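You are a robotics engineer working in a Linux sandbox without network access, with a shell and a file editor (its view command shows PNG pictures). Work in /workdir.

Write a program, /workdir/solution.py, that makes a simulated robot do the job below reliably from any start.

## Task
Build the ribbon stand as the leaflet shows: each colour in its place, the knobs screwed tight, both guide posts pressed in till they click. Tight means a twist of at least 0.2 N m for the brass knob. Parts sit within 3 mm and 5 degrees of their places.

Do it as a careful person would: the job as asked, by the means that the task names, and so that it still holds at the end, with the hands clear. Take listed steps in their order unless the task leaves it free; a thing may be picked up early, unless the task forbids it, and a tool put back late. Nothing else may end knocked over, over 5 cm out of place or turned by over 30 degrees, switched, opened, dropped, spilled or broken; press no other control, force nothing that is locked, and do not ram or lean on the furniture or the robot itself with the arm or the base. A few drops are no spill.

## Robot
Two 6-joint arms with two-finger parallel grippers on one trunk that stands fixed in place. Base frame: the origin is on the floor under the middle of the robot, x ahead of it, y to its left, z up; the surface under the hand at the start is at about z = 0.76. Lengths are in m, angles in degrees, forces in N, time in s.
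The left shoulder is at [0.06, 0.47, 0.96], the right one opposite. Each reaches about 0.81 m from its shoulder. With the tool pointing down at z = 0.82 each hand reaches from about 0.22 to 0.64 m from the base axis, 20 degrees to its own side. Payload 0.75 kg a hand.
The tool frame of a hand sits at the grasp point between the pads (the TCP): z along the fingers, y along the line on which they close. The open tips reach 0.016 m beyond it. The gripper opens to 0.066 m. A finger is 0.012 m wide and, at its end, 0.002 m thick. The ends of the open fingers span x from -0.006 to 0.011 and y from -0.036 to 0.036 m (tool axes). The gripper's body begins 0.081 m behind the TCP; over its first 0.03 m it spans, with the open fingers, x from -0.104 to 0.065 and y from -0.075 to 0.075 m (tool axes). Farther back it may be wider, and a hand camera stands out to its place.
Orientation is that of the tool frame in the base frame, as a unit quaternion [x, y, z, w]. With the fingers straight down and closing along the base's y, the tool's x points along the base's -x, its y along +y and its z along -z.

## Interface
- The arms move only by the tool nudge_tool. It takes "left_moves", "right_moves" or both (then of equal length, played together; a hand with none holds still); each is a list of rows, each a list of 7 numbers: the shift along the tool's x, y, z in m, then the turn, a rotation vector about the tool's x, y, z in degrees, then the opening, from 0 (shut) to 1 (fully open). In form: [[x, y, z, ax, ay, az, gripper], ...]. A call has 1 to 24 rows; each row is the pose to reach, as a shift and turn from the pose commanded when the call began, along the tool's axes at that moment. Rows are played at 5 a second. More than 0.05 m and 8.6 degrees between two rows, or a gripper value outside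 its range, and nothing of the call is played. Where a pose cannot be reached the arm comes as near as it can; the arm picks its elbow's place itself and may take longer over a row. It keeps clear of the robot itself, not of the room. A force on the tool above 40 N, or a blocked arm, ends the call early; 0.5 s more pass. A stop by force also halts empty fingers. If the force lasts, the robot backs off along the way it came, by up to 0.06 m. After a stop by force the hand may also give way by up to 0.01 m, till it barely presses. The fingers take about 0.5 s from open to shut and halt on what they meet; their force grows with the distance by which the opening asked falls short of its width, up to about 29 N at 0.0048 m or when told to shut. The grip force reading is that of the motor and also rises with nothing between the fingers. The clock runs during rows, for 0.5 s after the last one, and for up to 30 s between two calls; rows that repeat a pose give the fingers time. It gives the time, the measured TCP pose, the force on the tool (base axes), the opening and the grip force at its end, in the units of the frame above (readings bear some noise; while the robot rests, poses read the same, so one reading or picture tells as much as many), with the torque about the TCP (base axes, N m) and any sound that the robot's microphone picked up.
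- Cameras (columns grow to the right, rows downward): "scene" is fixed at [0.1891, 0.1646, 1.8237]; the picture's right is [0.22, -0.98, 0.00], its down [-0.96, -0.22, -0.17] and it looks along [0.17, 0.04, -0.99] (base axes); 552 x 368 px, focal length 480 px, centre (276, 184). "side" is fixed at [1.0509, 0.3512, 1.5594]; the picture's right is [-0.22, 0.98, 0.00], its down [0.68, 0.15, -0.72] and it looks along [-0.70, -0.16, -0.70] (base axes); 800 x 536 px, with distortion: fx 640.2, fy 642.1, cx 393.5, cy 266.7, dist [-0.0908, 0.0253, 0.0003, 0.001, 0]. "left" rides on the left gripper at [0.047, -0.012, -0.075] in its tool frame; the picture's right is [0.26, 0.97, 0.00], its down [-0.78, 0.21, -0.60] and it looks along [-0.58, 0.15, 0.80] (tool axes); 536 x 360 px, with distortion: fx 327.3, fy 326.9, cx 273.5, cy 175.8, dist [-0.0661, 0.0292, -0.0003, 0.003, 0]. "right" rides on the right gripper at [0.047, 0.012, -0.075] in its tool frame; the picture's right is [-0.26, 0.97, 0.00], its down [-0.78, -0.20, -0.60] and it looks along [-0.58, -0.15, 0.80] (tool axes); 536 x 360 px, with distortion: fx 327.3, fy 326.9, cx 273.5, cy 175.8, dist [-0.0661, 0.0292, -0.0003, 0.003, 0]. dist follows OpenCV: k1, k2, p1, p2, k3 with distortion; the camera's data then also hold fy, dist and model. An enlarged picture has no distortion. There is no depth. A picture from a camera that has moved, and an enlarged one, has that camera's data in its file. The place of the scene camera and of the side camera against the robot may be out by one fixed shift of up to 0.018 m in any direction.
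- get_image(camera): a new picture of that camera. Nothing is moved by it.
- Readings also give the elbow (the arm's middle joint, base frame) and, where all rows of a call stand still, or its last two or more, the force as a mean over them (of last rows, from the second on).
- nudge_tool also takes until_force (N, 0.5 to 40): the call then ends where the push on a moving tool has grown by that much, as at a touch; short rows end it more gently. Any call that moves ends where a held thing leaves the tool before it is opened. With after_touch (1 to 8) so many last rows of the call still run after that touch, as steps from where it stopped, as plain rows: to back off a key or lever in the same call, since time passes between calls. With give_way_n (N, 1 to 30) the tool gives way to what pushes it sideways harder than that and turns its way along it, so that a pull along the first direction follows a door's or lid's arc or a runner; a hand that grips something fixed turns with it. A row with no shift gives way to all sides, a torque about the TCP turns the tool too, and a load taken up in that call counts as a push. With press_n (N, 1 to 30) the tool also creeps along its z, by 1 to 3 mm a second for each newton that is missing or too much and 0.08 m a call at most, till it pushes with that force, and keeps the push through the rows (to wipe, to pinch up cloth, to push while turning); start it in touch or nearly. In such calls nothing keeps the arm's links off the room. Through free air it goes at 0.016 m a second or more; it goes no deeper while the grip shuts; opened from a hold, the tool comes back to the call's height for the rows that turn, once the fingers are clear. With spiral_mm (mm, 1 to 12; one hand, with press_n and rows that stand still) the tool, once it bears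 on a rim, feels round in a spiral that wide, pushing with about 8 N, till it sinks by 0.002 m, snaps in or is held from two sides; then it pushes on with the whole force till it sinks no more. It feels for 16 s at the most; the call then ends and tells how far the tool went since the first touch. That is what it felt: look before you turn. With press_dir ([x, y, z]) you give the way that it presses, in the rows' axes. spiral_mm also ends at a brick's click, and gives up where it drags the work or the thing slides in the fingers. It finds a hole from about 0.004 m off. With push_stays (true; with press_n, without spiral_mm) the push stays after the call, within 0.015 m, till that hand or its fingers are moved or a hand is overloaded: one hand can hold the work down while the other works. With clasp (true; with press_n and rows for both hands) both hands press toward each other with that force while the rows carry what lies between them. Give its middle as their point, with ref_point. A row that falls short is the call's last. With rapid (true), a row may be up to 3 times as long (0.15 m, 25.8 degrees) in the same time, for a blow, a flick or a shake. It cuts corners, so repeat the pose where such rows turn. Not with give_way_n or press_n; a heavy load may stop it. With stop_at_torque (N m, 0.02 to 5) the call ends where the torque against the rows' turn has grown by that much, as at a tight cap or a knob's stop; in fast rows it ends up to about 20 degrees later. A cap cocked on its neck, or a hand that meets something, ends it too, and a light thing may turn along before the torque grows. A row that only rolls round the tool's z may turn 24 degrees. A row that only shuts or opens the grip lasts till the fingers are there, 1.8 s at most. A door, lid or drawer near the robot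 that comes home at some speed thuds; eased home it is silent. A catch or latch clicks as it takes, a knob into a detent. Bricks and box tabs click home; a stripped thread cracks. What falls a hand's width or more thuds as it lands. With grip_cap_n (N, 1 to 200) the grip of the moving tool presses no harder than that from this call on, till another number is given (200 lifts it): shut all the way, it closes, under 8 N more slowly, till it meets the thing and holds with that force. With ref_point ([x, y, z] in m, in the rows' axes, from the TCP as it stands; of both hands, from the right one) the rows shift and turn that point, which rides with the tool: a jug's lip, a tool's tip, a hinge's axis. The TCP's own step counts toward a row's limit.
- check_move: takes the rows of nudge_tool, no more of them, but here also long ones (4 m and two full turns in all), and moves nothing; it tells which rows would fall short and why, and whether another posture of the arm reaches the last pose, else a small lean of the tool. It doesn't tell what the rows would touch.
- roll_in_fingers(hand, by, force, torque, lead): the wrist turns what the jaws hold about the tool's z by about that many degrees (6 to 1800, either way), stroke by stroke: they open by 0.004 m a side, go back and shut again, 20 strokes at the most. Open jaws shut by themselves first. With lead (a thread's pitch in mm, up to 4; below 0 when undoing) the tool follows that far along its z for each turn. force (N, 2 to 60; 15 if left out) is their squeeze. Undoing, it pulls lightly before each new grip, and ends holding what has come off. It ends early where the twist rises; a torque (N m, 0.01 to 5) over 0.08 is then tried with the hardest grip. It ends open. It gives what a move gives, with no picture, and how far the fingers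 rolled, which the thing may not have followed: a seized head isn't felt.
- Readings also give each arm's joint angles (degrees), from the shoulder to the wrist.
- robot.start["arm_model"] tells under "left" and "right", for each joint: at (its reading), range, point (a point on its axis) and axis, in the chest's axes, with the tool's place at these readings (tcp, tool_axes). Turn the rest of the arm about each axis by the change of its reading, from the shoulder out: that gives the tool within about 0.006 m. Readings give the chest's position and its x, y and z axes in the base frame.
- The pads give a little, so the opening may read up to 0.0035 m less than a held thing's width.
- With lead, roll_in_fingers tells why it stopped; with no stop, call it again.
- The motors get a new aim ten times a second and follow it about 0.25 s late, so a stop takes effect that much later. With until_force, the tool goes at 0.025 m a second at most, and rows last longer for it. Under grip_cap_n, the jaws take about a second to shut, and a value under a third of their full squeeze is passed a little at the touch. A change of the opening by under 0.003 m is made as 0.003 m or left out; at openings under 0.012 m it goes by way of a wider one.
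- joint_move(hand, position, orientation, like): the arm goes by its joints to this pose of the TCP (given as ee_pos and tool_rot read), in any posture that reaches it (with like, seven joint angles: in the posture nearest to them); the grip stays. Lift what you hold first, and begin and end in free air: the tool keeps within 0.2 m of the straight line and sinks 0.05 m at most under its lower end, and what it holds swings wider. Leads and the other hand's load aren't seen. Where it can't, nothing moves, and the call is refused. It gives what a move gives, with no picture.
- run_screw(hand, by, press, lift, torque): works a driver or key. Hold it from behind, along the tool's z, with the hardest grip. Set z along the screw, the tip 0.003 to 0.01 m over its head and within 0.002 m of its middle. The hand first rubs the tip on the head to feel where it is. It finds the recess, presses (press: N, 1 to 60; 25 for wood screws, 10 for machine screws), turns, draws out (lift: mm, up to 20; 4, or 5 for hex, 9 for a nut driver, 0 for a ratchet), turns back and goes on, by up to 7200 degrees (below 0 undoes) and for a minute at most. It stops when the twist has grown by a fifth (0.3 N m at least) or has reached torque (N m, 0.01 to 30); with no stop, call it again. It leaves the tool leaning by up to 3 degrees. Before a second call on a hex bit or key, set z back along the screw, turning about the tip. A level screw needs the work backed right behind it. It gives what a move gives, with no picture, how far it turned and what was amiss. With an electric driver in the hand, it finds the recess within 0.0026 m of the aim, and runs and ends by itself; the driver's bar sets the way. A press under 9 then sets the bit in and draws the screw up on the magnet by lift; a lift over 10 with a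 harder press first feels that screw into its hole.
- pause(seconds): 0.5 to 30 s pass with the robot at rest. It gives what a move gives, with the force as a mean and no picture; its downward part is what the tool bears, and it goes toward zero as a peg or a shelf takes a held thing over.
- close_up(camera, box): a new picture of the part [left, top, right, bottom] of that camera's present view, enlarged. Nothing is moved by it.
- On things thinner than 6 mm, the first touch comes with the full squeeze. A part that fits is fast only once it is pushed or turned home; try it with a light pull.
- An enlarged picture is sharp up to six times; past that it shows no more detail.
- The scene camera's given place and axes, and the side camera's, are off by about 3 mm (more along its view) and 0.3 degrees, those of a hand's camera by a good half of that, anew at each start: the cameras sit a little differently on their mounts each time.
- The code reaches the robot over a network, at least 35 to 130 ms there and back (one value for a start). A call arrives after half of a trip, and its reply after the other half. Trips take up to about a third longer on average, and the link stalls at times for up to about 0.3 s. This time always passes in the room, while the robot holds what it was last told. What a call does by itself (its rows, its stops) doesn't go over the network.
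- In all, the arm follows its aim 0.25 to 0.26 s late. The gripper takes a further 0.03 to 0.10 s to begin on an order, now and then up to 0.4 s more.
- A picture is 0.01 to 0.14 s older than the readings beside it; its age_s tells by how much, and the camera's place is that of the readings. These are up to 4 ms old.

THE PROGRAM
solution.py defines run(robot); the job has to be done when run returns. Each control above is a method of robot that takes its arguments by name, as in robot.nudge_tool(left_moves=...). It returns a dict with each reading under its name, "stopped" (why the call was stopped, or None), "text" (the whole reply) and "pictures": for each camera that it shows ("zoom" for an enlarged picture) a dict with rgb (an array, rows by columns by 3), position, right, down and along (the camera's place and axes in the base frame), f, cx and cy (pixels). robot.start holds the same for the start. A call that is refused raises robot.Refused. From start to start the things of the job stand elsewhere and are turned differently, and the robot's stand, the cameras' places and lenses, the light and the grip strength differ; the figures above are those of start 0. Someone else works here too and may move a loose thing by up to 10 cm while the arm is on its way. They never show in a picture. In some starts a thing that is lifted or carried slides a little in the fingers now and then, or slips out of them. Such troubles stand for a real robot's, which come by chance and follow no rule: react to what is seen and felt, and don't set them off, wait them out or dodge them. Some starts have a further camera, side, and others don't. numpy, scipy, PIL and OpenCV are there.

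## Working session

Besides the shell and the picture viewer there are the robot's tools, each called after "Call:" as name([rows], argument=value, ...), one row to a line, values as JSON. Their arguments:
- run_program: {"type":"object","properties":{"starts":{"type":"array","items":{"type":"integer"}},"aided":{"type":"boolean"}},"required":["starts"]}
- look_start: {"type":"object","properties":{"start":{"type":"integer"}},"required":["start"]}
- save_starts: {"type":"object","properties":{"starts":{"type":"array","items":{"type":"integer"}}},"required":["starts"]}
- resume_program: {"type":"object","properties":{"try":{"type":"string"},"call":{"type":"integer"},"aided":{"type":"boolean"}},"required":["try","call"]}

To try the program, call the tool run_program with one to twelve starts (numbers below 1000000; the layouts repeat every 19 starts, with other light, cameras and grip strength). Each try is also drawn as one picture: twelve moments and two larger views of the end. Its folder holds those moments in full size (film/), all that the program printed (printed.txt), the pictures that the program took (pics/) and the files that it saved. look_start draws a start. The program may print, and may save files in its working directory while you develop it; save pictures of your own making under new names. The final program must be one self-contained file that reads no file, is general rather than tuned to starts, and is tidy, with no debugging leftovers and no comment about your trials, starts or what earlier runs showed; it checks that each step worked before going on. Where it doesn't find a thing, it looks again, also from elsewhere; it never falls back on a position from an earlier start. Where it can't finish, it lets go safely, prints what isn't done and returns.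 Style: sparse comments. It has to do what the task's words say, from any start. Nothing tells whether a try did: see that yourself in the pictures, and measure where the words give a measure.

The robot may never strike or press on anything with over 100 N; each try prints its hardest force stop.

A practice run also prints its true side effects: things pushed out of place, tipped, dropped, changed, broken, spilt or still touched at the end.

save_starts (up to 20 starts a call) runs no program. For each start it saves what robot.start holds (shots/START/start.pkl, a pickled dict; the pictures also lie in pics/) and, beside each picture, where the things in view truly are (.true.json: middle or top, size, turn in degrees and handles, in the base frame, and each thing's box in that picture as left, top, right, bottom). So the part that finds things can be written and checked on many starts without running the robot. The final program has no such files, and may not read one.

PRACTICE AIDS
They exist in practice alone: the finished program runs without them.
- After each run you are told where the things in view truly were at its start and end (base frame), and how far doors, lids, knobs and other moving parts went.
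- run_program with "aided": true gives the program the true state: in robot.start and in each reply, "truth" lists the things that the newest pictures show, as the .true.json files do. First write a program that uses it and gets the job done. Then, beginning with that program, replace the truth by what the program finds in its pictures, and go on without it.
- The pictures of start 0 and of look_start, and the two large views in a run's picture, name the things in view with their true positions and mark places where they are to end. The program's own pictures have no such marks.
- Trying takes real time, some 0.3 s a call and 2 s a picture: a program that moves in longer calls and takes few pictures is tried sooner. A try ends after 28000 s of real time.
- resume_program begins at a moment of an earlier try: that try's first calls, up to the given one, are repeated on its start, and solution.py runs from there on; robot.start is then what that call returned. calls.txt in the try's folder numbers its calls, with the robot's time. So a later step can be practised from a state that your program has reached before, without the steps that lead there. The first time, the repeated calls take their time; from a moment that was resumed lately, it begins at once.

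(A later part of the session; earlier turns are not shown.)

```bash
cd /workdir; cat src/e_plan.py; sed -n 1,330p src/f_job.py
```

```text
# ---------------------------------------------------------------- planning holds

# A finger's sections (z, x from, x to, thickness) and the boxes of the hand's body, in the tool's frame, in mm.
SECTIONS = np.array([(-81, -25, 25, 35), (-50, -28, 30, 30), (-34, -26, 21, 20), (6, -6, 12.5, 5), (16, -3, 11, 2.5)])
BODY = [((-25, 25), (-75, 75), (-112, -81)), ((-113, -25), (-22, 22), (-135, -95)),
        ((43, 65), (-24, 24), (-89, -67)), ((-30, 25), (-25, 25), (-230, -112))]
WIDTHS = {RING: 0.036, WIDE_REEL: 0.056, NARROW_REEL: 0.056, BAR: 0.024, KNOB: 0.028, POST: 0.016}


@functools.lru_cache(None)
def hand_points(opening):
    points = []
    for z in np.r_[16:-20:-4, -20:-82:-7.5]:
        low, high, thickness = (np.interp(z, SECTIONS[:, 0], SECTIONS[:, k]) for k in (1, 2, 3))
        points += itertools.product(np.linspace(low, high, 5), np.outer([-1, 1], 500 * opening + np.array(
            [0, thickness])).ravel(), [z])
    for box in BODY:
        points += itertools.product(*(np.linspace(a, b, int((b - a) / 14) + 2) for a, b in box))
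    return np.array(points) / 1000


def opening_for(shape):
    return min(WIDTHS[shape] + 0.013, Arm.FULL)


class Hold:
    """A way to hold a thing: the tool's pitch against its axis, and where on that axis the pads lie."""

    def __init__(self, pitch, height, cost=0.0, pad=(3, 0, 9)):
        self.pitch, self.height, self.cost = pitch, height, cost
        R = turn([0, 1, 0], pitch) @ hand_rotation(0)
        self.T = pose(R, (UP * height - R @ pad) / 1000)

    def tool(self, T, spin):
        return T @ pose(turn(UP, spin)) @ self.T


def holds(shape):
    def standing(pitches, tips, price, **options):
        return [Hold(pitch, tips + extra + 7 * np.cos(np.radians(pitch)) + 8 * abs(np.sin(np.radians(pitch))),
                     (pitch / price) ** 2 + extra / 2, **options) for pitch in pitches for extra in (0, 2.5)]

    if shape is POST:
        heights = {False: ((24, 0), (31, 1), (13, 1), (42, 2), (54, 3)), True: ((36, 0), (26, 1), (45, 1))}
        return [Hold(0, 53)] + [
            Hold(sense * (90 + lean), height, (lean / 20) ** 2 + price, (3, 0, 9.5 + abs(lean) / 12))
            for sense in (1, -1) for lean in (0, -15, 15, -30, 30, -45, 45) for height, price in heights[abs(lean) > 40]]
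    if shape is KNOB:
        return (standing([0], 4, 1, pad=(0, 0, 9)) + standing([15, -15, 30, -30], 3, 15)
                + [Hold(pitch, 15, 4) for pitch in (45, -45, 90, -90, 135, -135)])
    if shape is BAR:
        return standing([0, 10, -10, 20, -20], 0.5, 10)
    return standing([0, 10, -10, 20, -20, 30, -30, 45, -45], 4 if shape is WIDE_REEL else 1.5, 20)


def levelled(thing):
    """The pose of a thing, turned about its axis in the one way that planning counts spins from."""
    T = thing.T
    if thing.shape in (BAR, KNOB) and thing.axis[2] > 0.7:
        return T
    across = unit(np.cross(UP, thing.axis) if abs(thing.axis[2]) < 0.995 else np.cross(thing.axis, [1, 0, 0]))
    return pose(np.array([np.cross(across, thing.axis), across, thing.axis]).T, T[:3, 3])


def facing(thing, way):
    """The pose of a thing, with its axis turned towards a way if both its ends are alike."""
    if thing.shape in (KNOB, POST) or thing.axis @ way >= 0:
        return thing.T
    return thing.T @ pose(turn([1, 0, 0], 180), 2 * thing.shape.middle)


def cheapest(option):
    return option[0]


def backed(T, distance):
    return T @ pose(None, [0, 0, -distance])


class World:
    """What is known of the things on the table."""

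    def __init__(self, table):
        self.table, self.edge = table, WORK_AREA[0]
        self.boards, self.fixed, self.loose, self.placed = [], [Thing("platform", PLATFORM, np.eye(4))], [], []
        self.base = None

    @property
    def built(self):
        return [self.base] + [part.at(self.base.T @ part.T) for part in self.placed] if self.base else []

    def parts(self, name):
        return [thing for thing in self.loose if thing.name == name]

    def is_loose(self, thing):
        """Whether a part that was found lies by itself, and not in another thing or on a spindle or hole."""
        local = apply(inverse(self.base.T), thing.middle)[:2] * 1000
        mounted = np.linalg.norm(np.array(SPINDLES + HOLES) - local, axis=1).min() < 5 and thing.axis[2] > 0.95
        return (thing.middle[0] > self.edge + 0.006 and not mounted
                and clearance(thing.middle[None], self.loose + self.built)[0] > 0.002)

    def things(self, *but):
        return [thing for thing in self.boards + self.fixed + self.built + self.loose if thing not in but]

    def obstacles(self, *but):
        """All that rises above the table and the boards."""
        return self.things(*self.boards, *but) + [
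            Thing("holders", HOLDER_PAIR, board.T) for board in self.boards if board.shape is SHORT_BOARD]

    def room(self, T, opening, *but):
        """How far the hand in a pose stays from everything; its body counts as thicker than it is."""
        local = hand_points(round(opening, 3))
        points, margin = apply(T, local), np.interp(local[:, 2], [-0.07, 0], [0.007, 0])
        floor = np.minimum(clearance(points, self.boards), points[:, 2] - self.table) + 0.004
        return (np.minimum(clearance(points, self.obstacles(*but)), floor) - margin).min()

    def rating(self, arm, way, opening, *but):
        """What it costs to work in the first of some poses, with room in the second too and all of them in reach."""
        tool = way[0]
        lean, stretch = angle(tool[:3, 2], -UP), max(arm.stretch(step) for step in way)
        q = arm.solve(tool) if lean <= 50 and abs(tool[2, 1]) <= 0.42 and stretch <= 0.99 else None
        room = -1 if q is None else min(self.room(step, opening, *but) for step in way[:2])
        if room < -0.0015:
            return np.inf
        return ((lean / 40) ** 2 + (3 * tool[2, 1]) ** 2 + (max(0.006 - room, 0) / 0.003) ** 2
                + (max(stretch - 0.94, 0) / 0.02) ** 2 + (abs(q[5]) / 165) ** 8 + (q[3] / 60) ** 2)

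    def options(self, arm, thing, hold, rise=0.02, but=()):
        """The tool's poses for a hold on a thing that the arm reaches, with their costs, the best first."""
        T = levelled(thing)
        tools = [hold.tool(T, spin) for spin in range(0, 360, 180 if thing.shape is BAR else 15)]
        costs = [self.rating(arm, [tool, backed(tool, 0.025), raised(tool, rise)], opening_for(thing.shape), thing, *but)
                 for tool in tools]
        return sorted((option for option in zip(costs, tools) if option[0] < np.inf), key=cheapest)

    def inland(self, point):
        """How far a point lies within the outline round the boards and the base, where the table is surely free."""
        corners = np.vstack([apply(board.T, board.shape.points)[:, :2] for board in self.boards + [self.base]])
        return cv2.pointPolygonTest(cv2.convexHull(np.float32(corners)), point[:2].tolist(), True)

    def way_out(self, thing):
        """The shift over the table that takes a thing farthest from the others."""
        points = apply(thing.T, thing.shape.lines[0]) + UP * 0.003

        def freedom(shift):
            room = clearance(points + np.linspace(0, 1, 6)[:, None, None] * shift, self.things(thing), 0.03)
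            blocked = room.min() < min(room[0].min() - 0.001, 0.001)
            return room[-1].mean() + room[-1].min() - blocked + min(self.inland(thing.middle + shift), 0) / 2

        return max((length * heading(way) for length in (0.015, 0.03, 0.045) for way in range(0, 360, 20)), key=freedom)

    def free_spots(self, thing):
        """Places where a thing can be set down flat and clear of the others."""
        radius = np.hypot(*thing.shape.high[:2]) / 1.4 if thing.shape is not POST else 0.03
        rim = np.array([radius * heading(k) for k in range(0, 360, 30)] + [[0, 0, 0]])
        for x, y in itertools.product(np.arange(0.26, 0.5, 0.015), np.arange(-0.15, 0.7, 0.015)):
            spot = np.array([x, y, self.table + 0.004])
            if self.inland(spot) < radius - 0.02:
                continue
            inside = clearance(spot + rim * (1 + 0.008 / radius), self.boards) < 0
            if inside.any() != inside.all():
                continue
            spot[2] = self.table + 0.008 * inside.all()
            room = clearance(spot + rim + UP * 0.008, self.obstacles(thing), 0.04).min()
            if room > 0.012:
                yield spot, room


# ---------------------------------------------------------------- the job

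# Poses (x, y, z, yaw, lean, way of the lean) from which each hand's camera sees the table for the calibration.
VIEWS = {
    "right": [(0.30, -0.25, 0.96, 40, 0, 0), (0.44, -0.22, 0.94, 120, 0, 0), (0.38, -0.10, 0.93, 80, 0, 0),
              (0.47, -0.06, 0.94, 170, 18, 45), (0.32, -0.02, 0.95, 0, 0, 0), (0.42, 0.04, 0.94, -80, 18, 55),
              (0.45, -0.08, 0.95, -110, 0, 0), (0.36, -0.16, 0.97, 60, 20, 0), (0.30, -0.05, 0.94, -30, 15, 120)],
    "left": [(0.36, 0.70, 0.95, -90, 0, 0), (0.44, 0.62, 0.94, -130, 15, 20), (0.30, 0.55, 0.97, 10, 0, 0),
             (0.40, 0.42, 0.94, 95, 0, 0), (0.46, 0.40, 0.95, -80, 20, -90), (0.34, 0.30, 0.99, 20, 0, 0),
             (0.47, 0.30, 0.94, 130, 0, 0), (0.40, 0.20, 0.94, -100, 0, 0), (0.30, 0.16, 0.95, -20, 10, -50),
             (0.42, 0.06, 0.94, 70, 0, 0), (0.44, -0.02, 0.95, -140, 22, -50), (0.33, 0.02, 0.93, -50, 0, 0),
             (0.36, 0.50, 0.95, 60, 20, 120)]}
STUD_TOP, SPINDLE_TOP, BASE_TOP = 0.0973, 0.0806, 0.022
TIPS, PADS = np.array([0.003, 0, 0.016]), np.array([0, 0, 0.009])
# How far off the base may be, in mm and degrees.
STILL, NUDGED, SEEN_ANEW = [1.2, 1.2, 0.8, 0.3, 0.3, 0.5], [4, 4, 0.8, 0.3, 0.3, 1.5], [4, 4, 3, 0.7, 0.7, 1.5]


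def seats(names, spots, height):
    return [Thing(name, KINDS[name][0], pose(None, np.array([x, y, height]) / 1000)) for name, (x, y) in zip(names, spots)]


# The leaflet's steps, as places in the base's frame.
STEPS = (seats(["spacer ring"] * 3, SPINDLES, 22)
         + seats(["red reel", "yellow reel", "green reel"], SPINDLES, 33)
         + seats(["white reel", "purple reel", "blue reel"], SPINDLES, 62)
         + seats(["top bar"], SPINDLES[1:], 80.6)
         + seats(["knob"] * 3, SPINDLES, 90.6)
         + seats(["guide post"] * 2, HOLES, 11))


class Job:
    def __init__(self, robot):
        self.robot = robot
        self.left, self.right = self.arms = Arm(robot, "left"), Arm(robot, "right")
        self.overhead = Overhead(robot)
        self.world = World(TABLE)
        self.reference = self.finder = self.base_seen_from = None
        self.held, self.holds, self.parked = dict.fromkeys(self.arms), {}, set()
        self.as_found, self.last_seen, self.doubtful, self.failed = [], [], [], []

    # ------------------------------------------------------------ moving

    def lifted(self, arm, q):
        """The posture with the shoulder raised till the hand and its load pass over the stand."""
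        points = hand_points(0.04)[::7]
        if self.held[arm]:
            points = np.vstack([points, apply(self.held[arm].T, self.held[arm].shape.points)])
        for _ in range(60):
            if apply(arm.forward(q), points)[:, 2].min() > self.world.table + 0.135:
                break
            q = q + [0, -0.75, 0, 0, 0.75, 0]
        return q

    def travel(self, arm, T, alone=True):
        goal = arm.solve(T)
        if goal is None:
            raise Trouble("a pose is out of reach")
        if alone:
            self.park(self.left if arm is self.right else self.right)
        self.parked.discard(arm)
        over = [self.lifted(arm, q) for q in np.linspace(arm.q, goal, int(np.abs(goal - arm.q).max() / 8) + 2)]
        path = [*np.linspace(arm.q, over[0], 4)[1:], *over, *np.linspace(over[-1], goal, 4)[1:]]
        arm.follow([q for q, before in zip(path, [arm.q] + path) if np.abs(q - before).max() > 0.01] or [goal])

    def park(self, arm):
        if arm not in self.parked:
            self.travel(arm, pose(hand_rotation(arm.side * 90), [0.05, arm.side * 0.78, 1.12]), alone=False)
            self.parked.add(arm)

    # ------------------------------------------------------------ seeing

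    def tour(self, spin=0, every=1):
        """Pictures of the table from both hands."""
        for arm in (self.right, self.left):
            for *place, yaw, lean, towards in VIEWS[arm.name][::every]:
                T = pose(hand_rotation(yaw + spin, lean, towards), place)
                if arm.solve(T) is not None:
                    self.travel(arm, T)
                    yield arm.look()

    def prepare(self):
        self.park(self.right)
        self.park(self.left)
        pictures = [self.overhead.survey()]
        for spin in (0, 40, -40):
            pictures += self.tour(spin)
            try:
                self.world.table = calibrate(self.arms, self.overhead, pictures)
            except Trouble as trouble:
                print("Taking more pictures, as", trouble)
            else:
                self.reference, self.world.edge = pictures[0], near_edge(pictures[0], self.world.table)
                return self.survey(self.reference)
        raise Trouble("the cameras could not be calibrated")

    def missing(self, name):
        return (sum(seat.name == name for seat in STEPS if seat not in self.world.placed)
                - sum(thing.name == name for thing in self.world.loose))

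    def survey(self, picture=None):
        """Finds the fixtures and the base with the overhead camera, and forgets the parts that may have moved."""
        self.park(self.right)
        self.park(self.left)
        world, finder = self.world, Finder(picture or self.overhead.survey(), self.reference, self.world)
        keep("survey", finder.picture)  #dev
        world.fixed[1:] = [finder.leaflet()]
        self.finder = finder = finder.without(world.fixed[1:])
        still = [thing for thing in world.loose if thing in self.as_found and finder.unchanged(thing)]
        self.last_seen += [thing for thing in world.loose if thing not in still]
        world.loose, world.boards, self.base_seen_from = still, [], None
        for name in ("long board", "short board"):
            world.boards += [thing for _, thing in finder.find(name, world.boards, 1)[:1]]
        if not (world.base and self.refit(world.base, finder.picture, [3, 3, 1, 0.1, 0.1, 1.5], 0.5)):
            found = finder.find("base", world.boards, 1)
            if not found:
                raise Trouble("the base is not found")
            log("  found base", "%.2f" % found[0][0], 1000 * found[0][1].middle)  #dev
            before, world.base = world.base, found[0][1]
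            if world.placed and world.base.T[:3, 0] @ before.T[:3, 0] < 0:
                world.base.T = world.base.T @ pose(turn(UP, 180))

    def candidates(self, finder, name, fallen, changes_only=False):
        """What may be loose parts of a kind in a picture; one that may have fallen is also sought on the stand."""
        world = self.world
        known = [part for part in world.built if not fallen or KINDS[part.name][1] == KINDS[name][1]] + world.loose
        found = finder.without(known, changes_only).find(
            name, world.boards + world.built + world.loose, self.missing(name), fallen)
        log("  found", name, [("%.2f" % merit, np.round(1000 * thing.middle).tolist(), "%.2f" % thing.axis[2]) for merit, thing in found[:5]])  #dev
        return [(merit, thing) for merit, thing in found if merit > 0.12][:self.missing(name) + 2]

    def views(self, thing):
        """Up to two pictures of a thing's place from near by, from different sides."""
        point, options, pictures = thing.middle, [], []
        heights = np.array([0.09, 0.13, 0.17]) + 0.06 * (thing.shape is BAR)
        for arm, yaw, height, lean in itertools.product(self.arms, range(0, 360, 30), heights, (0, 25, 40)):
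            R = hand_rotation(yaw, lean, bearing(point - arm.shoulder))
            T = pose(R, point - R @ [-0.65 * height, 0, height])
            q = arm.solve(T) if arm.stretch(T) < 0.98 else None
            eye = (T @ arm.camera)[:3, 3]
            if q is not None and q[2] < 140 and angle(eye - point, UP) < 55 and self.world.room(T, Arm.FULL) > 0.012:
                if clearance(np.linspace(point, eye, 60)[6:], self.world.things()).min() > 0.003:
                    options.append((20 * height + lean / 12 + abs(q[5]) / 180 + (arm is self.right), arm, T, eye))
        for _, arm, T, eye in sorted(options, key=cheapest):
            if len(pictures) < 2 and all(angle(eye - point, picture.eye - point) > 35 for picture in pictures):
                arm.opening = Arm.FULL
                self.travel(arm, T)
                pictures.append(arm.look())
        return pictures

    def examine(self, guess, fallen):
        """The parts that pictures from near by agree on at about a place, the likeliest first."""
        pictures, guesses, found = self.views(guess), [guess], []
        if not pictures:
            return []
        area = np.repeat(guess.middle[:2], 2) + np.array([-1, 1, -1, 1]) * (guess.shape.radius + 0.035)
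        finder = Finder(pictures[0], self.reference, self.world, area)
        guesses += [thing for _, thing in self.candidates(finder, guess.name, fallen)] if fallen is not None else []
        others, spin = self.world.things(), 12 if guess.shape is KNOB else 3
        for thing in guesses:
            supports = []
            for shown, spread in ((pictures, [4, 4, 4, 5, 5, spin]), (pictures[-1:], [2, 2, 2, 3, 3, 3]), (pictures[:1], [0.7] * 6)):
                thing.T, support = fit(thing, shown, others, spread)
                supports.append(np.nan_to_num(support))
            if thing.shape is POST:
                thing.T = right_way_round(thing, pictures, others)
            colour = 0.5 + finder.cover(thing) if thing.shape is BAR else min(1, 0.7 + 2 * finder.cover(thing))
            thing.shaky = min(supports[1:]) < 0.36
            found.append((np.sqrt(supports[1] * supports[2]) * colour, thing))
            note("examined %s %.2f %s %s" % (thing.name, found[-1][0], np.round(supports, 2), np.round(1000 * thing.middle)), pictures[0], thing, thing.T, finder.cover(thing), others)  #dev
        return [thing for merit, thing in sorted(found, key=lambda item: item[1].shaky - item[0])
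                if merit > 0.43 and not finder.miscoloured(thing)
                and apply(thing.T, thing.shape.points)[:, 2].min() > self.world.table - 0.007]

    def locate(self, name, found, fallen):
        """Adds missing parts to the loose ones, taking a close look at all but the plainest candidates."""
        world = self.world
        for merit, thing in found:
            if self.missing(name) and world.is_loose(thing):
                options = [thing] if merit > 0.5 and not fallen else self.examine(thing, fallen)
                for option in [option for option in options if world.is_loose(option)][:1]:
                    (self.doubtful if option.shaky or len(self.failures(option)) > 1 else world.loose).append(option)

    def failures(self, thing):
        """The tool's poses in which taking a thing at this place has failed."""
        return [tool for place, tool in self.failed if np.linalg.norm(place - thing.middle) < 0.02]

    def take_stock(self, needed):
        """Looks for the missing parts in the latest survey, and for the needed one all over the table."""
        finder, self.finder, self.doubtful = self.finder, None, []
        names = sorted(dict.fromkeys(seat.name for seat in STEPS), key=lambda name: name == needed)
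        if finder and not self.as_found:
            for name in dict.fromkeys(seat.name for seat in STEPS):
                self.locate(name, self.candidates(finder, name, False), False)
            self.as_found = list(self.world.loose)
        elif finder:
            for name in names:
                self.locate(name, [(0, thing) for thing in self.last_seen[::-1] if thing.name == name], True)
                for changes_only in (True, False):
                    if self.missing(name):
                        self.locate(name, self.candidates(finder, name, True, changes_only), True)
        self.last_seen = []
        if finder and not self.world.parts(needed):
            for picture in self.tour(60 * len(self.failed)):
                area = np.repeat(picture.eye[:2], 2) + np.array([-1, 1, -1, 1]) * 0.25
                found = self.candidates(Finder(picture, self.reference, self.world, area), needed, True)
                self.locate(needed, [(merit, thing) for merit, thing in found[:1] if merit > 0.28], True)
                if self.world.parts(needed):
                    break
        if not self.world.parts(needed):
            last_resort = [thing for thing in self.doubtful if thing.name == needed]
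            if not last_resort:
                raise Trouble("no %s is found" % needed)
            self.world.loose.append(last_resort[0])

    def in_hand(self, arm):
        return [self.held[arm].at(arm.T @ self.held[arm].T)] if self.held[arm] else []

    def refit(self, thing, picture, spread, least):
        """Moves a thing to where a picture shows it; False if it isn't there, None if its place is hidden."""
        others = self.world.things(thing) + self.in_hand(self.left) + self.in_hand(self.right)
        T, support = fit(thing, [picture], others, spread)
        note("fit " + thing.name, picture, thing, T, support, others)  #dev
        if support >= least:
            thing.T = T
        return None if np.isnan(support) else bool(support >= least)

    def see_base(self, picture, spreads=(STILL, NUDGED)):
        if all(self.refit(self.world.base, picture, spread, 0.4) is False for spread in spreads):
            raise Trouble("the base is not where it was")

    def holding(self, arm):
        return bool(self.held[arm]) and -0.009 < arm.width - WIDTHS[self.held[arm].shape] < 0.004

    def see_held(self, arm, picture, spread=(1.5, 0.3, 1.5, 0.7, 1.5, 1)):
        """Measures how a thing sits in the fingers, where it may have slid."""
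        held, = self.in_hand(arm)
        if not self.holding(arm):
            raise Trouble("the %s is not in the fingers" % held.name)
        spin = [0, 0, 0, 0, 0, 10 * (held.shape is KNOB)]
        T, support = fit(held, [picture], [], np.add(spread, spin), arm.T[:3, :3])
        slid, better = fit(held, [picture], [], np.add([4, 1, 4, 2, 12, 2], spin), arm.T[:3, :3])
        if better > np.nan_to_num(support) + 0.06:
            log("    slid", support, better)  #dev
            T, support = slid, better
        note("held " + held.name, picture, held, T, support, [], arm)  #dev
        if not support > 0.4:
            raise Trouble("the %s is not seen in the fingers" % held.name)
        self.held[arm].T = inverse(arm.T) @ T

    def seated(self, seat, found):
        """The first of these parts that is at a seat, in the base's frame, or None."""
        for part in found:
            part = part.at(inverse(self.world.base.T) @ part.T)
            miss = part.middle - seat.middle
            log("  seat", 1000 * miss, round(angle(part.axis, UP), 1))  #dev
            if np.linalg.norm(miss[:2]) < 0.003 and miss[2] > -0.005 and part.axis[2] > 0.95:
                return part

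    def examine_seat(self, seat):
        return self.seated(seat, self.examine(seat.at(self.world.base.T @ seat.T), None))

    def see_seat(self, seat):
        """The part that the hand has just left at a seat, or None."""
        world, picture = self.world, self.left.look()
        world.placed.append(seat)
        try:
            self.see_base(picture, [NUDGED, SEEN_ANEW] if seat.shape is KNOB else [STILL, NUDGED])
        finally:
            world.placed.pop()
        self.base_seen_from = self.left.T
        part = seat.at(world.base.T @ seat.T)
        seen = self.refit(part, picture, [0.8, 0.8, 2.5, 2, 2, {KNOB: 15, BAR: 0.5}.get(seat.shape, 1)], 0.45)
        return self.seated(seat, [part] if seen else [])

    # ------------------------------------------------------------ picking up and setting down

    def view_pose(self, arm, tool):
        for back, aside, share in itertools.product((0.07, 0.05, 0.03), (0.02, 0), (0.85, 0.65, 0.4, 0.2, 0)):
            T = raised(backed(tool, back * (1 - share)), back * share) @ pose(None, [aside, 0, 0])
            if arm.stretch(T) < 0.99 and arm.solve(T) is not None:
                break
        return T

    def sight(self, arm, thing, tool):
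        """Measures a thing and its neighbours from near by; False if it lies otherwise than planned for."""
        world, planned = self.world, thing.at(thing.T)
        arm.opening = Arm.FULL
        self.travel(arm, self.view_pose(arm, tool))
        picture = arm.look()
        if not self.refit(thing, picture, [4, 4, 2.5, 5, 5, 12 if thing.shape is KNOB else 3], 0.42):
            world.loose.remove(thing)
            raise Trouble("the %s is not where it was seen" % thing.name)
        if thing.shape is POST and abs(thing.axis[2]) < 0.7:
            thing.T = right_way_round(thing, [picture], world.things(thing))
        for other in world.loose:
            if other is not thing and np.linalg.norm(other.middle - thing.middle) < 0.07 + other.shape.radius:
                self.refit(other, picture, [3, 3, 2, 3, 3, 3], 0.6)
        return np.linalg.norm(thing.middle - planned.middle) < 0.015 and angle(thing.axis, planned.axis) < 15

    def pick(self, arm, thing, hold, tool):
        def aim():
            T = levelled(thing)
            spins = np.arange(0, 360, 180 if thing.shape is BAR else 1)
            return min((hold.tool(T, spin) for spin in spins), key=lambda option: gap(option, tool)[1])

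        self.failed.append((thing.middle, tool))
        if not self.sight(arm, thing, tool):
            self.failed.pop()
            return False
        near = arm.line(backed(aim(), 0.028))
        if not near or arm.solve(aim(), near[-1]) is None or self.world.room(aim(), opening_for(thing.shape), thing) < -0.003:
            log("  no way in")  #dev
            return False
        arm.follow(near)
        if not self.refit(thing, arm.look(), [1.5, 1.5, 1.5, 2, 2, 5 if thing.shape is KNOB else 2], 0.4):
            raise Trouble("the %s is not where it was seen" % thing.name)
        tool, tips = aim(), np.array([0, 0, 0.012])
        arm.opening = opening_for(thing.shape)
        arm.go(backed(tool, 0.02))
        arm.settle(backed(tool, (apply(tool, tips) - apply(arm.T, tips))[2] / tool[2, 2]), tips, 0.0015)
        if arm.land(tool, tips, tolerance=0.0009) > 0.005:
            raise Trouble("the fingers do not get down round the %s" % thing.name)
        arm.grip(0)
        log("  gripped", arm.width, arm.reply[arm.name + "_grip_force"], 1000 * apply(inverse(tool), arm.T[:3, 3]))  #dev
        self.world.loose.remove(thing)
        self.held[arm], self.holds[arm] = thing.at(inverse(arm.T) @ thing.T), hold
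        self.held[arm].T[1, 3] -= self.held[arm].middle[1]
```

```bash
cd /workdir; sed -n 330,850p src/f_job.py
```

```text
        self.held[arm].T[1, 3] -= self.held[arm].middle[1]
        arm.go(raised(arm.T, 0.02), 0.007)
        self.see_held(arm, arm.look(), (2, 1, 2, 1, 1.5, 2))
        self.failed.pop()
        return True

    def tool_over(self, arm, T, like):
        """The tool's pose that puts the held thing at T, turned about its axis much as in another pose."""
        back = inverse(self.held[arm].T)
        spins = np.arange(0, 360, 180 if self.held[arm].shape is BAR else 1)
        return min((T @ pose(turn(UP, spin)) @ back for spin in spins), key=lambda option: gap(option, like)[1])

    def release(self, arm, rise):
        thing, = self.in_hand(arm)
        arm.grip(opening_for(thing.shape))
        self.held[arm] = None
        arm.rise(rise)
        return thing

    def set_down(self, arm, T, tool):
        self.travel(arm, raised(self.tool_over(arm, T, tool), 0.02))
        self.see_held(arm, arm.look())
        arm.land(self.tool_over(arm, T, tool), self.held[arm].middle, 0.001, tolerance=0.003, twist=5)
        thing = self.release(arm, 0.02)
        thing.T = facing(thing, T[:3, 2])
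        self.world.loose.append(thing)
        self.refit(thing, arm.look(), [2, 2, 2, 3, 3, 5], 0.5)

    def put_away(self, arm):
        """Sets the held thing down at a free spot."""
        thing, world = self.held[arm], self.world
        turns = [turn(UP, yaw) @ turn([0, 1, 0], tilt) for tilt in (0, 90, 45) for yaw in range(0, 360, 45)]
        spots = sorted(world.free_spots(thing), key=lambda spot: np.linalg.norm(spot[0] - arm.T[:3, 3]) + max(
            np.linalg.norm((spot[0] - arm.shoulder)[:2]), 0.5) - 10 * spot[1])[:12]
        for R, (spot, _) in itertools.product(turns, spots):
            there = thing.at(resting(thing.shape, R, spot))
            for cost, tool in world.options(arm, there, self.holds[arm])[:1]:
                if cost < 6:
                    self.travel(arm, raised(self.tool_over(arm, there.T, tool), 0.01))
                    arm.sink(thing.middle, there.middle[2])
                    return world.loose.append(self.release(arm, 0.03))
        raise Trouble("no place to set the %s down" % thing.name)

    def topple(self, bar):
        """Tips over the bar that stands on its edge, with the open fingers astride it."""
        world, ways, opening = self.world, [], opening_for(BAR)
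        flat = bar.at(resting(BAR, turn(UP, bearing(bar.T[:3, 0])), bar.middle + UP * 0.005))
        for arm, hold, push in itertools.product(self.arms, holds(BAR), np.outer([-0.03, 0.03], flat.T[:3, 1])):
            fallen = apply(shifted(flat.T, 0.6 * push - UP * 0.012), BAR.lines[0])
            for cost, tool in world.options(arm, flat, hold, but=[bar]):
                room = min(clearance(fallen, world.obstacles(bar)).min(), world.room(shifted(tool, push), opening, bar))
                ways.append((hold.cost + cost - 300 * room, arm, tool, push))
        if not ways:
            return self.dislodge(bar)
        _, arm, tool, push = min(ways, key=cheapest)
        log("  topple", arm.name, 1000 * push)  #dev
        arm.opening = opening
        self.travel(arm, raised(tool, 0.02))
        arm.land(tool, TIPS, tolerance=0.002)
        arm.shift_along(push)
        arm.rise(0.03)
        bar.T = shifted(flat.T, 0.7 * push - UP * 0.017)

    def dislodge(self, thing):
        """Drags a thing that no hold fits into the open, pinched by its end faces or under the shut fingertips."""
        world, shift, start = self.world, self.world.way_out(thing), thing.middle
        top = np.r_[start[:2], apply(thing.T, thing.shape.points)[:, 2].max()]
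        grips = [(3, 0.003, hand_rotation(yaw, lean), top, TIPS) for yaw in range(0, 360, 30) for lean in (0, 20, -20)]
        if thing.shape is not BAR and abs(thing.axis[2]) < 0.35:
            grips += [(0, min(thing.shape.high[2] + 0.012, Arm.FULL), hand_rotation(bearing(thing.axis) + side, lean),
                       start + UP * 0.002, PADS) for side in (-90, 90) for lean in (0, 20, -20, 35, -35)]
        ways = []
        for arm, (price, opening, R, place, point) in itertools.product(self.arms, grips):
            tool = pose(R, place - R @ point)
            price += 3 * sum(gap(tool, tried)[1] < 20 for tried in self.failures(thing))
            ways.append((price + world.rating(arm, [tool, shifted(tool, shift), raised(tool, 0.02)], opening, thing),
                         arm, opening, tool))
        cost, arm, opening, tool = min(ways, key=cheapest)
        self.failed.append((start, tool))
        log("  dislodge", arm.name, round(cost, 1), opening, 1000 * shift, tool[:3, 2])  #dev
        if cost == np.inf:
            raise Trouble("there is no way to take the %s" % thing.name)
        if self.sight(arm, thing, tool):
            tool, pinch = shifted(tool, thing.middle - start), opening > 0.01
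            arm.opening = opening
            arm.go(raised(tool, 0.025))
            arm.land(tool, TIPS, 0 if pinch else 0.012, tolerance=0.001)
            if pinch:
                arm.grip(0)
            arm.go(shifted(arm.T, shift + UP * (0.002 if pinch else -0.006)), 0.005, learn=False)
            arm.grip(opening)
            arm.rise(0.04)
            thing.T = shifted(thing.T, shift)

    # ------------------------------------------------------------ planning

    def takes(self, arm, thing, wanted):
        """The ways for an arm to take a thing, as cost, hold and tool's pose; those that failed count as worse."""
        found = []
        for hold in wanted:
            options = [(hold.cost + cost + 3 * sum(gap(tool, tried)[1] < 20 for tried in self.failures(thing)), hold, tool)
                       for cost, tool in self.world.options(arm, thing, hold)]
            found += sorted(options, key=cheapest)[:1]
        return sorted(found, key=cheapest)

    def seat_options(self, seat, hold):
        world = self.world
        part = seat.at(world.base.T @ seat.T)
        rise = STUD_TOP + 0.007 - seat.T[2, 3] if seat.shape is not POST else 0.025
        options = world.options(self.left, part, hold, rise)
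        along = world.base.T[:3, 0]
        return sorted(((cost + 2 * (tool[:3, 1] @ along) ** 2
                        + (0.3 * gap(tool, self.base_seen_from)[1] / 90 if self.base_seen_from is not None else 0), tool)
                       for cost, tool in options), key=cheapest)

    def seat_pose(self, seat):
        """A pose of the tool at a seat, for when no hold is chosen yet."""
        for hold in sorted(holds(seat.shape), key=lambda hold: hold.cost):
            for _, tool in self.seat_options(seat, hold)[:1]:
                return tool
        raise Trouble("the place of the %s is out of reach" % seat.name)

    def direct(self, thing, seat):
        """The best way for the left hand to take a thing straight to its seat: cost, hold, both poses; or None."""
        best = (20,)
        for hold in sorted(holds(thing.shape), key=lambda hold: hold.cost):
            if hold.cost < best[0] and (hold.pitch == 0 or thing.shape not in (KNOB, POST)):
                for cost, _, take in self.takes(self.left, thing, [hold]):
                    if cost < best[0]:
                        for extra, put in self.seat_options(seat, hold)[:1]:
                            best = min(best, (cost + extra, cost, hold, take, put), key=cheapest)
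        return best[1:]

    def relay(self, thing, taker, goals):
        """Moves a thing to where a hand takes it well. A goal is a tilt for it and the holds wanted then."""
        world, best = self.world, (np.inf,)
        giver = self.left if taker is self.right else self.right
        takes = sorted(((cost, arm, hold, tool) for arm in self.arms
                        for cost, hold, tool in self.takes(arm, thing, holds(thing.shape))), key=cheapest)
        spots = sorted(world.free_spots(thing), key=lambda spot: max(
            np.linalg.norm((spot[0] - taker.shoulder)[:2]), 0.53) + 0.5 * max(
            np.linalg.norm((spot[0] - giver.shoulder)[:2]), 0.55) - spot[1])
        for R, wanted in goals:
            turns = [turn(UP, yaw) @ R for yaw in range(0, 360, 45 if R is LYING or thing.shape is BAR else 360)]
            for cost, arm, hold, tool in takes[:8]:
                for (rank, (spot, _)), turned in itertools.product(enumerate(spots[:8]), turns):
                    if cost + 0.1 * rank < best[0] - 0.3:
                        there = thing.at(resting(thing.shape, turned, spot))
                        for extra, put in world.options(arm, there, hold, but=[thing])[:1]:
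                            again = min([next_hold.cost + option[0] for next_hold in wanted for option
                                         in world.options(taker, there, next_hold, but=[thing])], default=np.inf)
                            if cost + 0.1 * rank + extra + again < best[0]:
                                best = (cost + 0.1 * rank + extra + again, arm, hold, tool, there.T, put)
            if len(best) > 1:
                _, arm, hold, tool, T, put = best
                log("  relay", arm.name, hold.pitch, round(best[0], 1), T[:3, 3] * 1000, T[:3, 2])  #dev
                if self.pick(arm, thing, hold, tool):
                    self.set_down(arm, T, put)
                return True
        return False

    def meeting(self, hold):
        """Where the hands meet with a post that the right one has in this hold: the post's pose and both tools'."""
        best, cap = (np.inf,), holds(POST)[0]
        points = hand_points(0.03)
        body = points[points[:, 2] < -0.04]
        for y, tilt, towards, spin in itertools.product((0, -0.06), (38, 52), (75, 100, 125), range(0, 360, 15)):
            T = pose(turn(heading(towards + 90), tilt), [0.34, y, 0.9])
            right = hold.tool(T, spin)
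            q = self.right.solve(right) if angle(right[:3, 2], -UP) < 72 else None
            if q is None or q[4] < 15 or self.right.solve(backed(right, 0.05), q) is None:
                continue
            tree = cKDTree(apply(right, points))
            for left in (cap.tool(T, spin) for spin in range(0, 360, 30)):
                p = self.left.solve(left)
                if p is not None:
                    room = tree.query(apply(left, np.vstack([body, body + [0.025, 0, -0.04]])))[0].min()
                    cost = (0.03 / room) ** 4 + sum((joints[5] / 165) ** 8 + (joints[3] / 60) ** 2 + (45 / joints[2]) ** 4
                                                    for joints in (p, q))
                    best = min(best, (cost, T, right, left), key=cheapest)
        if len(best) == 1:
            raise Trouble("the hands cannot meet")
        return best[1:]

    def hand_over(self):
        """Passes the post that the right hand has by its shaft to the left one, cap first."""
        left, right = self.arms
        T, offer, take = self.meeting(self.holds[right])
        self.travel(right, self.tool_over(right, T, offer))
        self.see_held(right, right.look())
        post, = self.in_hand(right)
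        left.opening = 0.04
        self.travel(left, take @ pose(None, [0.025, 0, -0.04]), alone=False)
        cap, tips = holds(POST)[0], np.array([0, 0, 0.012])
        for distance, spread in ((0.021, [3, 3, 3, 1.5, 1.5, 1.5]), (0.012, [1.5, 1.5, 1.5, 1, 1, 1])):
            picture = left.look()
            right.read(left.reply)
            picture.other_hands = [(right.T, right.width)]
            T, support = fit(post, [picture], [], spread)
            note("offered post", picture, post, T, support, [])  #dev
            if not support > 0.4 or not self.holding(right):
                raise Trouble("the guide post is not seen in the right hand")
            post.T = T
            take = min((cap.tool(T, spin) for spin in range(360)), key=lambda option: gap(option, take)[1])
            left.opening = 0.032
            left.go(backed(take, distance), 0.01)
        left.land(take, tips, tolerance=0.0008)
        left.grip(0)
        log("  gripped", left.width, 1000 * apply(inverse(take), left.T[:3, 3]))  #dev
        if left.width < 0.0125:
            raise Trouble("the left hand missed the guide post's cap")
        self.held[left], self.holds[left] = post.at(inverse(left.T) @ post.T), cap
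        right.grip(0.034)
        self.held[right] = None
        right.back_off(0.07)
        self.park(right)
        self.see_held(left, left.look(), (2, 1, 2, 2, 4, 1))

    def inspect_base(self, seat, put):
        """Measures the base with the empty hand, from much the posture that a part goes on in."""
        seen = self.base_seen_from
        tool = self.view_pose(self.left, raised(put, max(SPINDLE_TOP - 0.03 - seat.T[2, 3], -0.02)
                                                if seat.shape is not POST else -0.04))
        if seen is None or gap(seen, tool)[1] > 12 or gap(seen, tool)[0] > 0.13:
            self.left.opening = Arm.FULL
            self.travel(self.left, tool)
            self.see_base(self.left.look(), [SEEN_ANEW])
            self.base_seen_from = self.left.T

    def fetch(self, seat):
        """Gets the part for a seat into the left hand; returns the tool's pose for seating it."""
        world, left, right = self.world, self.left, self.right
        for _ in range(6):
            self.take_stock(seat.name)
            thing = min(world.parts(seat.name), key=lambda thing: (
                len(self.failures(thing)) > 1,
                thing.middle[2] < world.table + BASE_TOP or clearance(thing.middle[None], [world.base], 0.04)[0] > 0.03,
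                np.linalg.norm(thing.middle - left.shoulder)))
            if thing.shape is BAR and abs(thing.T[2, 1]) > 0.9:
                self.topple(thing)
                self.survey()
                continue
            thing.T = facing(thing, unit(left.shoulder - thing.middle) + UP)
            cost, hold, take, put = self.direct(thing, seat) or (np.inf, None, None, None)
            log("  plan", hold and hold.pitch, round(cost, 1))  #dev
            if not hold or (cost > 4 and any(way[0] + 3 < cost for way in self.takes(right, thing, holds(seat.shape)))):
                if seat.shape is POST:
                    by_shaft = [hold for hold in holds(POST) if 90 <= abs(hold.pitch) <= 120 and hold.height <= 31]
                    ways = [way for way in self.takes(right, thing, by_shaft) if way[0] < 8]
                    if ways:
                        put = self.seat_pose(seat)
                        self.inspect_base(seat, put)
                        log("  handover", ways[0][1].pitch, round(ways[0][0], 1))  #dev
                        if self.pick(right, thing, *ways[0][1:]):
                            self.hand_over()
                            return put
                        continue
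                    taker, goals = right, [(LYING, [hold for hold in by_shaft if hold.cost == 0])]
                else:
                    slanted = [hold for hold in holds(seat.shape) if abs(hold.pitch) == 45]
                    taker, goals = left, [(UPRIGHT, holds(seat.shape)[:1]), (LYING, slanted)]
                if self.relay(thing, taker, goals):
                    continue
            if not hold:
                self.dislodge(thing)
                self.survey()
                continue
            self.inspect_base(seat, put)
            if self.pick(left, thing, hold, take):
                return put
        raise Trouble("the %s could not be taken" % seat.name)

    # ------------------------------------------------------------ building

    def enter(self, seat, put, mouth, depth, needed):
        """Lines the held part up and lowers it past a mouth's height; tries again where it lands on the rim.

        needed is the depth that shows it to be in, at the first try and at later ones.
        """
        arm, world, felt = self.left, self.world, None
        clear = BASE_TOP + 0.018 if seat.shape is POST else STUD_TOP + 0.011
        for attempt, aside in enumerate([(0, 0), (0, 0), (-2.2, 0), (2.2, 0), (0, 1.8), (0, -1.8)]):
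            if attempt:
                arm.rise(clear - mouth)
            else:
                self.travel(arm, self.over_seat(seat, put, clear))
            picture = arm.look()
            self.see_held(arm, picture)
            if seat.shape is not BAR:  # The bar hides too much of the base.
                self.see_base(picture)
            if felt:  # A picture tells little of how low a post hangs, but a touch does.
                sight = self.held[arm].T[:3, 3] - arm.camera[:3, 3]
                self.held[arm].T[:3, 3] += sight * (felt - self.held[arm].T[2, 3]) / sight[2]
            foot = self.held[arm].T[:3, 3]
            if seat.shape is KNOB and np.hypot(*foot[:2]) > 0.0038:
                raise Trouble("the knob sits too far off the wrist's axis to be turned")
            shift = arm.T[:3, :2] @ aside * [0.001, 0.001, 0]
            above = arm.land(shifted(self.over_seat(seat, put, mouth), shift), foot, depth,
                             twist=0.2 if seat.shape is BAR else 2)
            log("  entered %.1f" % (1000 * above), 1000 * apply(inverse(world.base.T @ seat.T), self.in_hand(arm)[0].T[:3, 3]))  #dev
            if above < -needed[attempt > 0]:
                return
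            felt = seat.shape is POST and foot[2] + above
        raise Trouble("the %s does not go in" % seat.name)

    def over_seat(self, seat, put, height):
        return self.tool_over(self.left, self.world.base.T @ raised(seat.T, height - seat.T[2, 3]), put)

    def thread(self, seat, put):
        """Lowers the held ring, reel or bar over its spindle onto its seat."""
        arm, level = self.left, seat.T[2, 3]
        mouth = STUD_TOP if seat.shape is BAR else SPINDLE_TOP
        self.enter(seat, put, mouth, 0.006, (0.003, 0.003))
        foot = self.held[arm].T[:3, 3]
        for height in np.linspace(mouth - 0.006, level + 0.004, int((mouth - level) / 0.025) + 2)[1:]:
            miss = arm.carry(foot, apply(self.over_seat(seat, put, height), foot))
            log("    lowered", 1000 * miss)  #dev
            if miss[2] > 0.008:
                break
        if arm.sink(foot, apply(self.over_seat(seat, put, level), foot)[2]) > mouth - level - 0.008:
            raise Trouble("the %s does not go down" % seat.name)
        self.release(arm, max(STUD_TOP + 0.01 - level, 0.035))

    def regrip(self, seat):
        """Shuts the fingers on the knob that sits on its stud, their tips well above the bar."""
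        arm = self.left
        place = apply(self.world.base.T @ seat.T, UP * 0.017)
        for _ in range(3):
            log("    regrip", 1000 * (place - apply(arm.T, PADS)), "tilt %.1f" % angle(arm.T[:3, 2], -UP))  #dev
            if -0.003 < apply(arm.T, PADS)[2] - place[2] < 0.002 and angle(arm.T[:3, 2], -UP) < 3:
                break
            R = swing(arm.T[:3, 2], -UP) @ arm.T[:3, :3]
            arm.land(pose(R, place - R @ PADS), PADS, tolerance=0.002)
        arm.settle(shifted(arm.T, (place - apply(arm.T, PADS)) * [1, 1, 0]), PADS, 0.001)
        arm.grip(0)
        if abs(arm.width - WIDTHS[KNOB]) > 0.005:
            raise Trouble("the knob is not on its stud")

    def stroke(self):
        """Turns the knob as far as the wrist goes, leaning on it so that the base stays; returns the most twist met."""
        arm, most = self.left, 0
        arm.push(PADS, 8)
        while arm.rolled < 160:
            if arm.roll(min(165 - arm.rolled, 140), 6, stop_at_torque=0.12):
                arm.push(PADS, 12)
                for _ in range(min(10, int((170 - arm.rolled) / 3))):
                    arm.roll(3)
                    most = max(most, arm.twist)
                    log("    tighten j6 %.1f lag %.2f twist %.2f w %.1f" % (arm.rolled, (arm.reading - arm.command)[5], arm.twist, 1000 * arm.width), arm.force)  #dev
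                    if most > 0.42:
                        break
                break
        log("    stroke twist %.2f w %.1f" % (arm.twist, 1000 * arm.width), arm.force)  #dev
        return most

    def screw(self, seat, put):
        """Turns the knob on its stud down tight, stroke by stroke."""
        arm = self.left
        if not self.held[arm]:
            arm.opening = 0.04
            self.travel(arm, raised(put, 0.03))
            self.regrip(seat)
        self.held[arm] = None
        arm.relax()
        enough = 0.38
        for _ in range(16):
            twist = self.stroke()
            log("    tips above bar %.1f" % (1000 * apply(inverse(self.world.base.T @ seat.T), apply(arm.T, TIPS))[2]))  #dev
            if apply(inverse(self.world.base.T @ seat.T), apply(arm.T, TIPS))[2] < 0.002:
                twist = 0  # The fingertips may have rubbed on the bar.
            arm.grip(0.04)
            if twist > enough:
                arm.rise(0.03)
                arm.synchronise()
                self.travel(arm, raised(put, 0.035))
                return
            if twist:  # The fingers slipped round the knob, which may have dragged the base.
                enough = max(enough - 0.04, 0.3)
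                arm.rise(0.03)
            arm.roll(-165 - arm.rolled)
            if twist:
                self.see_base(arm.look(), [NUDGED, SEEN_ANEW])
            self.regrip(seat)
        raise Trouble("the knob does not come tight")

    def press(self, post, put):
        """Presses on the cap of the post that stands in its hole, with the shut fingertips."""
        arm = self.left
        top = apply(self.world.base.T @ post.T, UP * POST.high[2])
        if gap(arm.T, raised(put, 0.03))[0] > 0.015:
            self.travel(arm, raised(put, 0.03))
        arm.grip(0.003)
        if arm.land(shifted(arm.T, top - apply(arm.T, TIPS)), TIPS, 0.002, tolerance=0.001) > 0.008:
            raise Trouble("the guide post stands too high")
        if not arm.clicked:
            arm.push(TIPS, 32)
        arm.relax()
        arm.opening = opening_for(POST)
        arm.rise(0.02)

    def step(self, seat, again):
        """Brings one part into its seat, going on from what an earlier attempt has left there."""
        arm, part = self.left, None
        log("STEP", seat.name, again)  #dev
        snapshot(self, "step", seat, again)  #dev
        if again:
            put = self.seat_pose(seat)
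            self.inspect_base(seat, put)
            part = self.examine_seat(seat)
        if part is None:
            put = self.fetch(seat)
            snapshot(self, "fetched", seat, put)  #dev
        if seat.shape is KNOB:
            if part is None:
                self.enter(seat, put, STUD_TOP, 0.005, (0.0003, -0.001))
            self.screw(seat, put)
            part = self.see_seat(seat)
        elif seat.shape is POST:
            if part is None:
                self.enter(seat, put, BASE_TOP, 0.0105, (0.0068, 0.006))
                self.release(arm, 0.03)
                part = self.see_seat(seat)
            if part and not arm.clicked:
                self.press(part, put)
                part = self.see_seat(seat)
            if part and not arm.clicked and part.T[2, 3] > seat.T[2, 3] + 0.0007:
                raise Trouble("the guide post has not clicked in")
        elif part is None:
            self.thread(seat, put)
            part = self.see_seat(seat)
        if part is None or abs(part.middle[2] - seat.middle[2]) > 0.0035 or angle(part.axis, UP) > 5:
            raise Trouble("the %s is not in its place" % seat.name)
        self.world.placed.append(seat)
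        self.failed, arm.sounds = [], ""

    def let_go(self):
        """Sets down what the hands hold and takes them clear."""
        for arm in self.arms:
            arm.wait()
            if not self.holding(arm):
                self.held[arm] = None
                if arm not in self.parked:
                    arm.grip(arm.width + 0.012)
                    arm.back_off(0.03)
        for arm in sorted(self.arms, key=self.holding):
            if arm not in self.parked:
                foot = (self.in_hand(arm)[0].T if self.held[arm] else arm.T @ pose(None, TIPS))[2, 3]
                arm.rise(max(self.world.table + STUD_TOP + 0.015 - foot, 0.01))
            if self.held[arm]:
                self.put_away(arm)
            self.park(arm)
            arm.synchronise()

    def draw_near(self):
        """Slides the base a little towards the left arm, where that would have to work stretched out."""
        arm, base, world = self.left, self.world.base, self.world
        tools = [raised(holds(seat.shape)[0].tool(base.T @ seat.T, 0), 0.015) for seat in STEPS[-5:]]
        outline = apply(base.T, BASE.lines[0][BASE.lines[0][:, 2] < 0.001] + UP * 0.004)

        def cost(shift):
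            way = outline + np.linspace(0, 1, 6)[1:, None, None] * shift
            if shift.any() and (clearance(way, world.things(base)) < np.minimum(
                    clearance(outline, world.things(base)) - 0.0005, 0.008)).any():
                return np.inf
            return max(0.945, *(arm.stretch(shifted(tool, shift)) for tool in tools)) + 0.012 * shift.any() + 0.1 * np.linalg.norm(shift)

        shift = min((length * heading(way) for length in (0, 0.015, 0.025, 0.035) for way in range(0, 360, 15)), key=cost)
        if not shift.any():
            return
        log("  draw near", 1000 * shift, cost(shift), cost(0 * shift))  #dev
        spindle = apply(base.T, np.array([*SPINDLES[1], 62]) / 1000)
        tool = min((pose(hand_rotation(bearing(shift) + side), spindle) for side in (-90, 90)),
                   key=lambda tool: abs(wrap(bearing(-tool[:3, 0]) - bearing(spindle - arm.shoulder))))
        arm.opening = 0.04
        self.travel(arm, raised(tool, 0.06))
        arm.go(tool, 0.01)
        arm.grip(0.022)
        arm.go(shifted(tool, shift + 0.003 * unit(shift)), 0.003)
        arm.grip(0.04)
        arm.rise(0.06)
        base.T = shifted(base.T, shift)
        self.survey()

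    def insist(self, seat, first=0):
        """Does a step, starting over from a fresh look at the table where it goes wrong."""
        for attempt in range(first, 10):
            try:
                if attempt:
                    self.let_go()
                    self.survey()
                if not self.as_found:
                    self.take_stock(seat.name)
                    self.draw_near()
                return self.step(seat, attempt > 0)
            except (Trouble, self.robot.Refused) as trouble:
                print("Trying again, as", trouble)
                log("TROUBLE", trouble)  #dev
        raise Trouble("the %s could not be fitted" % seat.name)

    def build(self):
        self.prepare()
        for seat in STEPS:
            self.insist(seat)


def run(robot):
    robot = Counted(robot)  #dev
    job = Job(robot)
    try:
        job.build()
        print("The ribbon stand is built.")
    except (Trouble, robot.Refused) as trouble:
        print("Stopped, as %s. Not done: %s." % (trouble, ", ".join(
            seat.name for seat in STEPS if seat not in job.world.placed)))
    except Exception:  #dev
        log(traceback.format_exc()); print("CRASH")  #dev
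    try:
        job.let_go()
    except (Trouble, robot.Refused) as trouble:
        print("The hands are not clear, as", trouble)
    finish()  #dev
```

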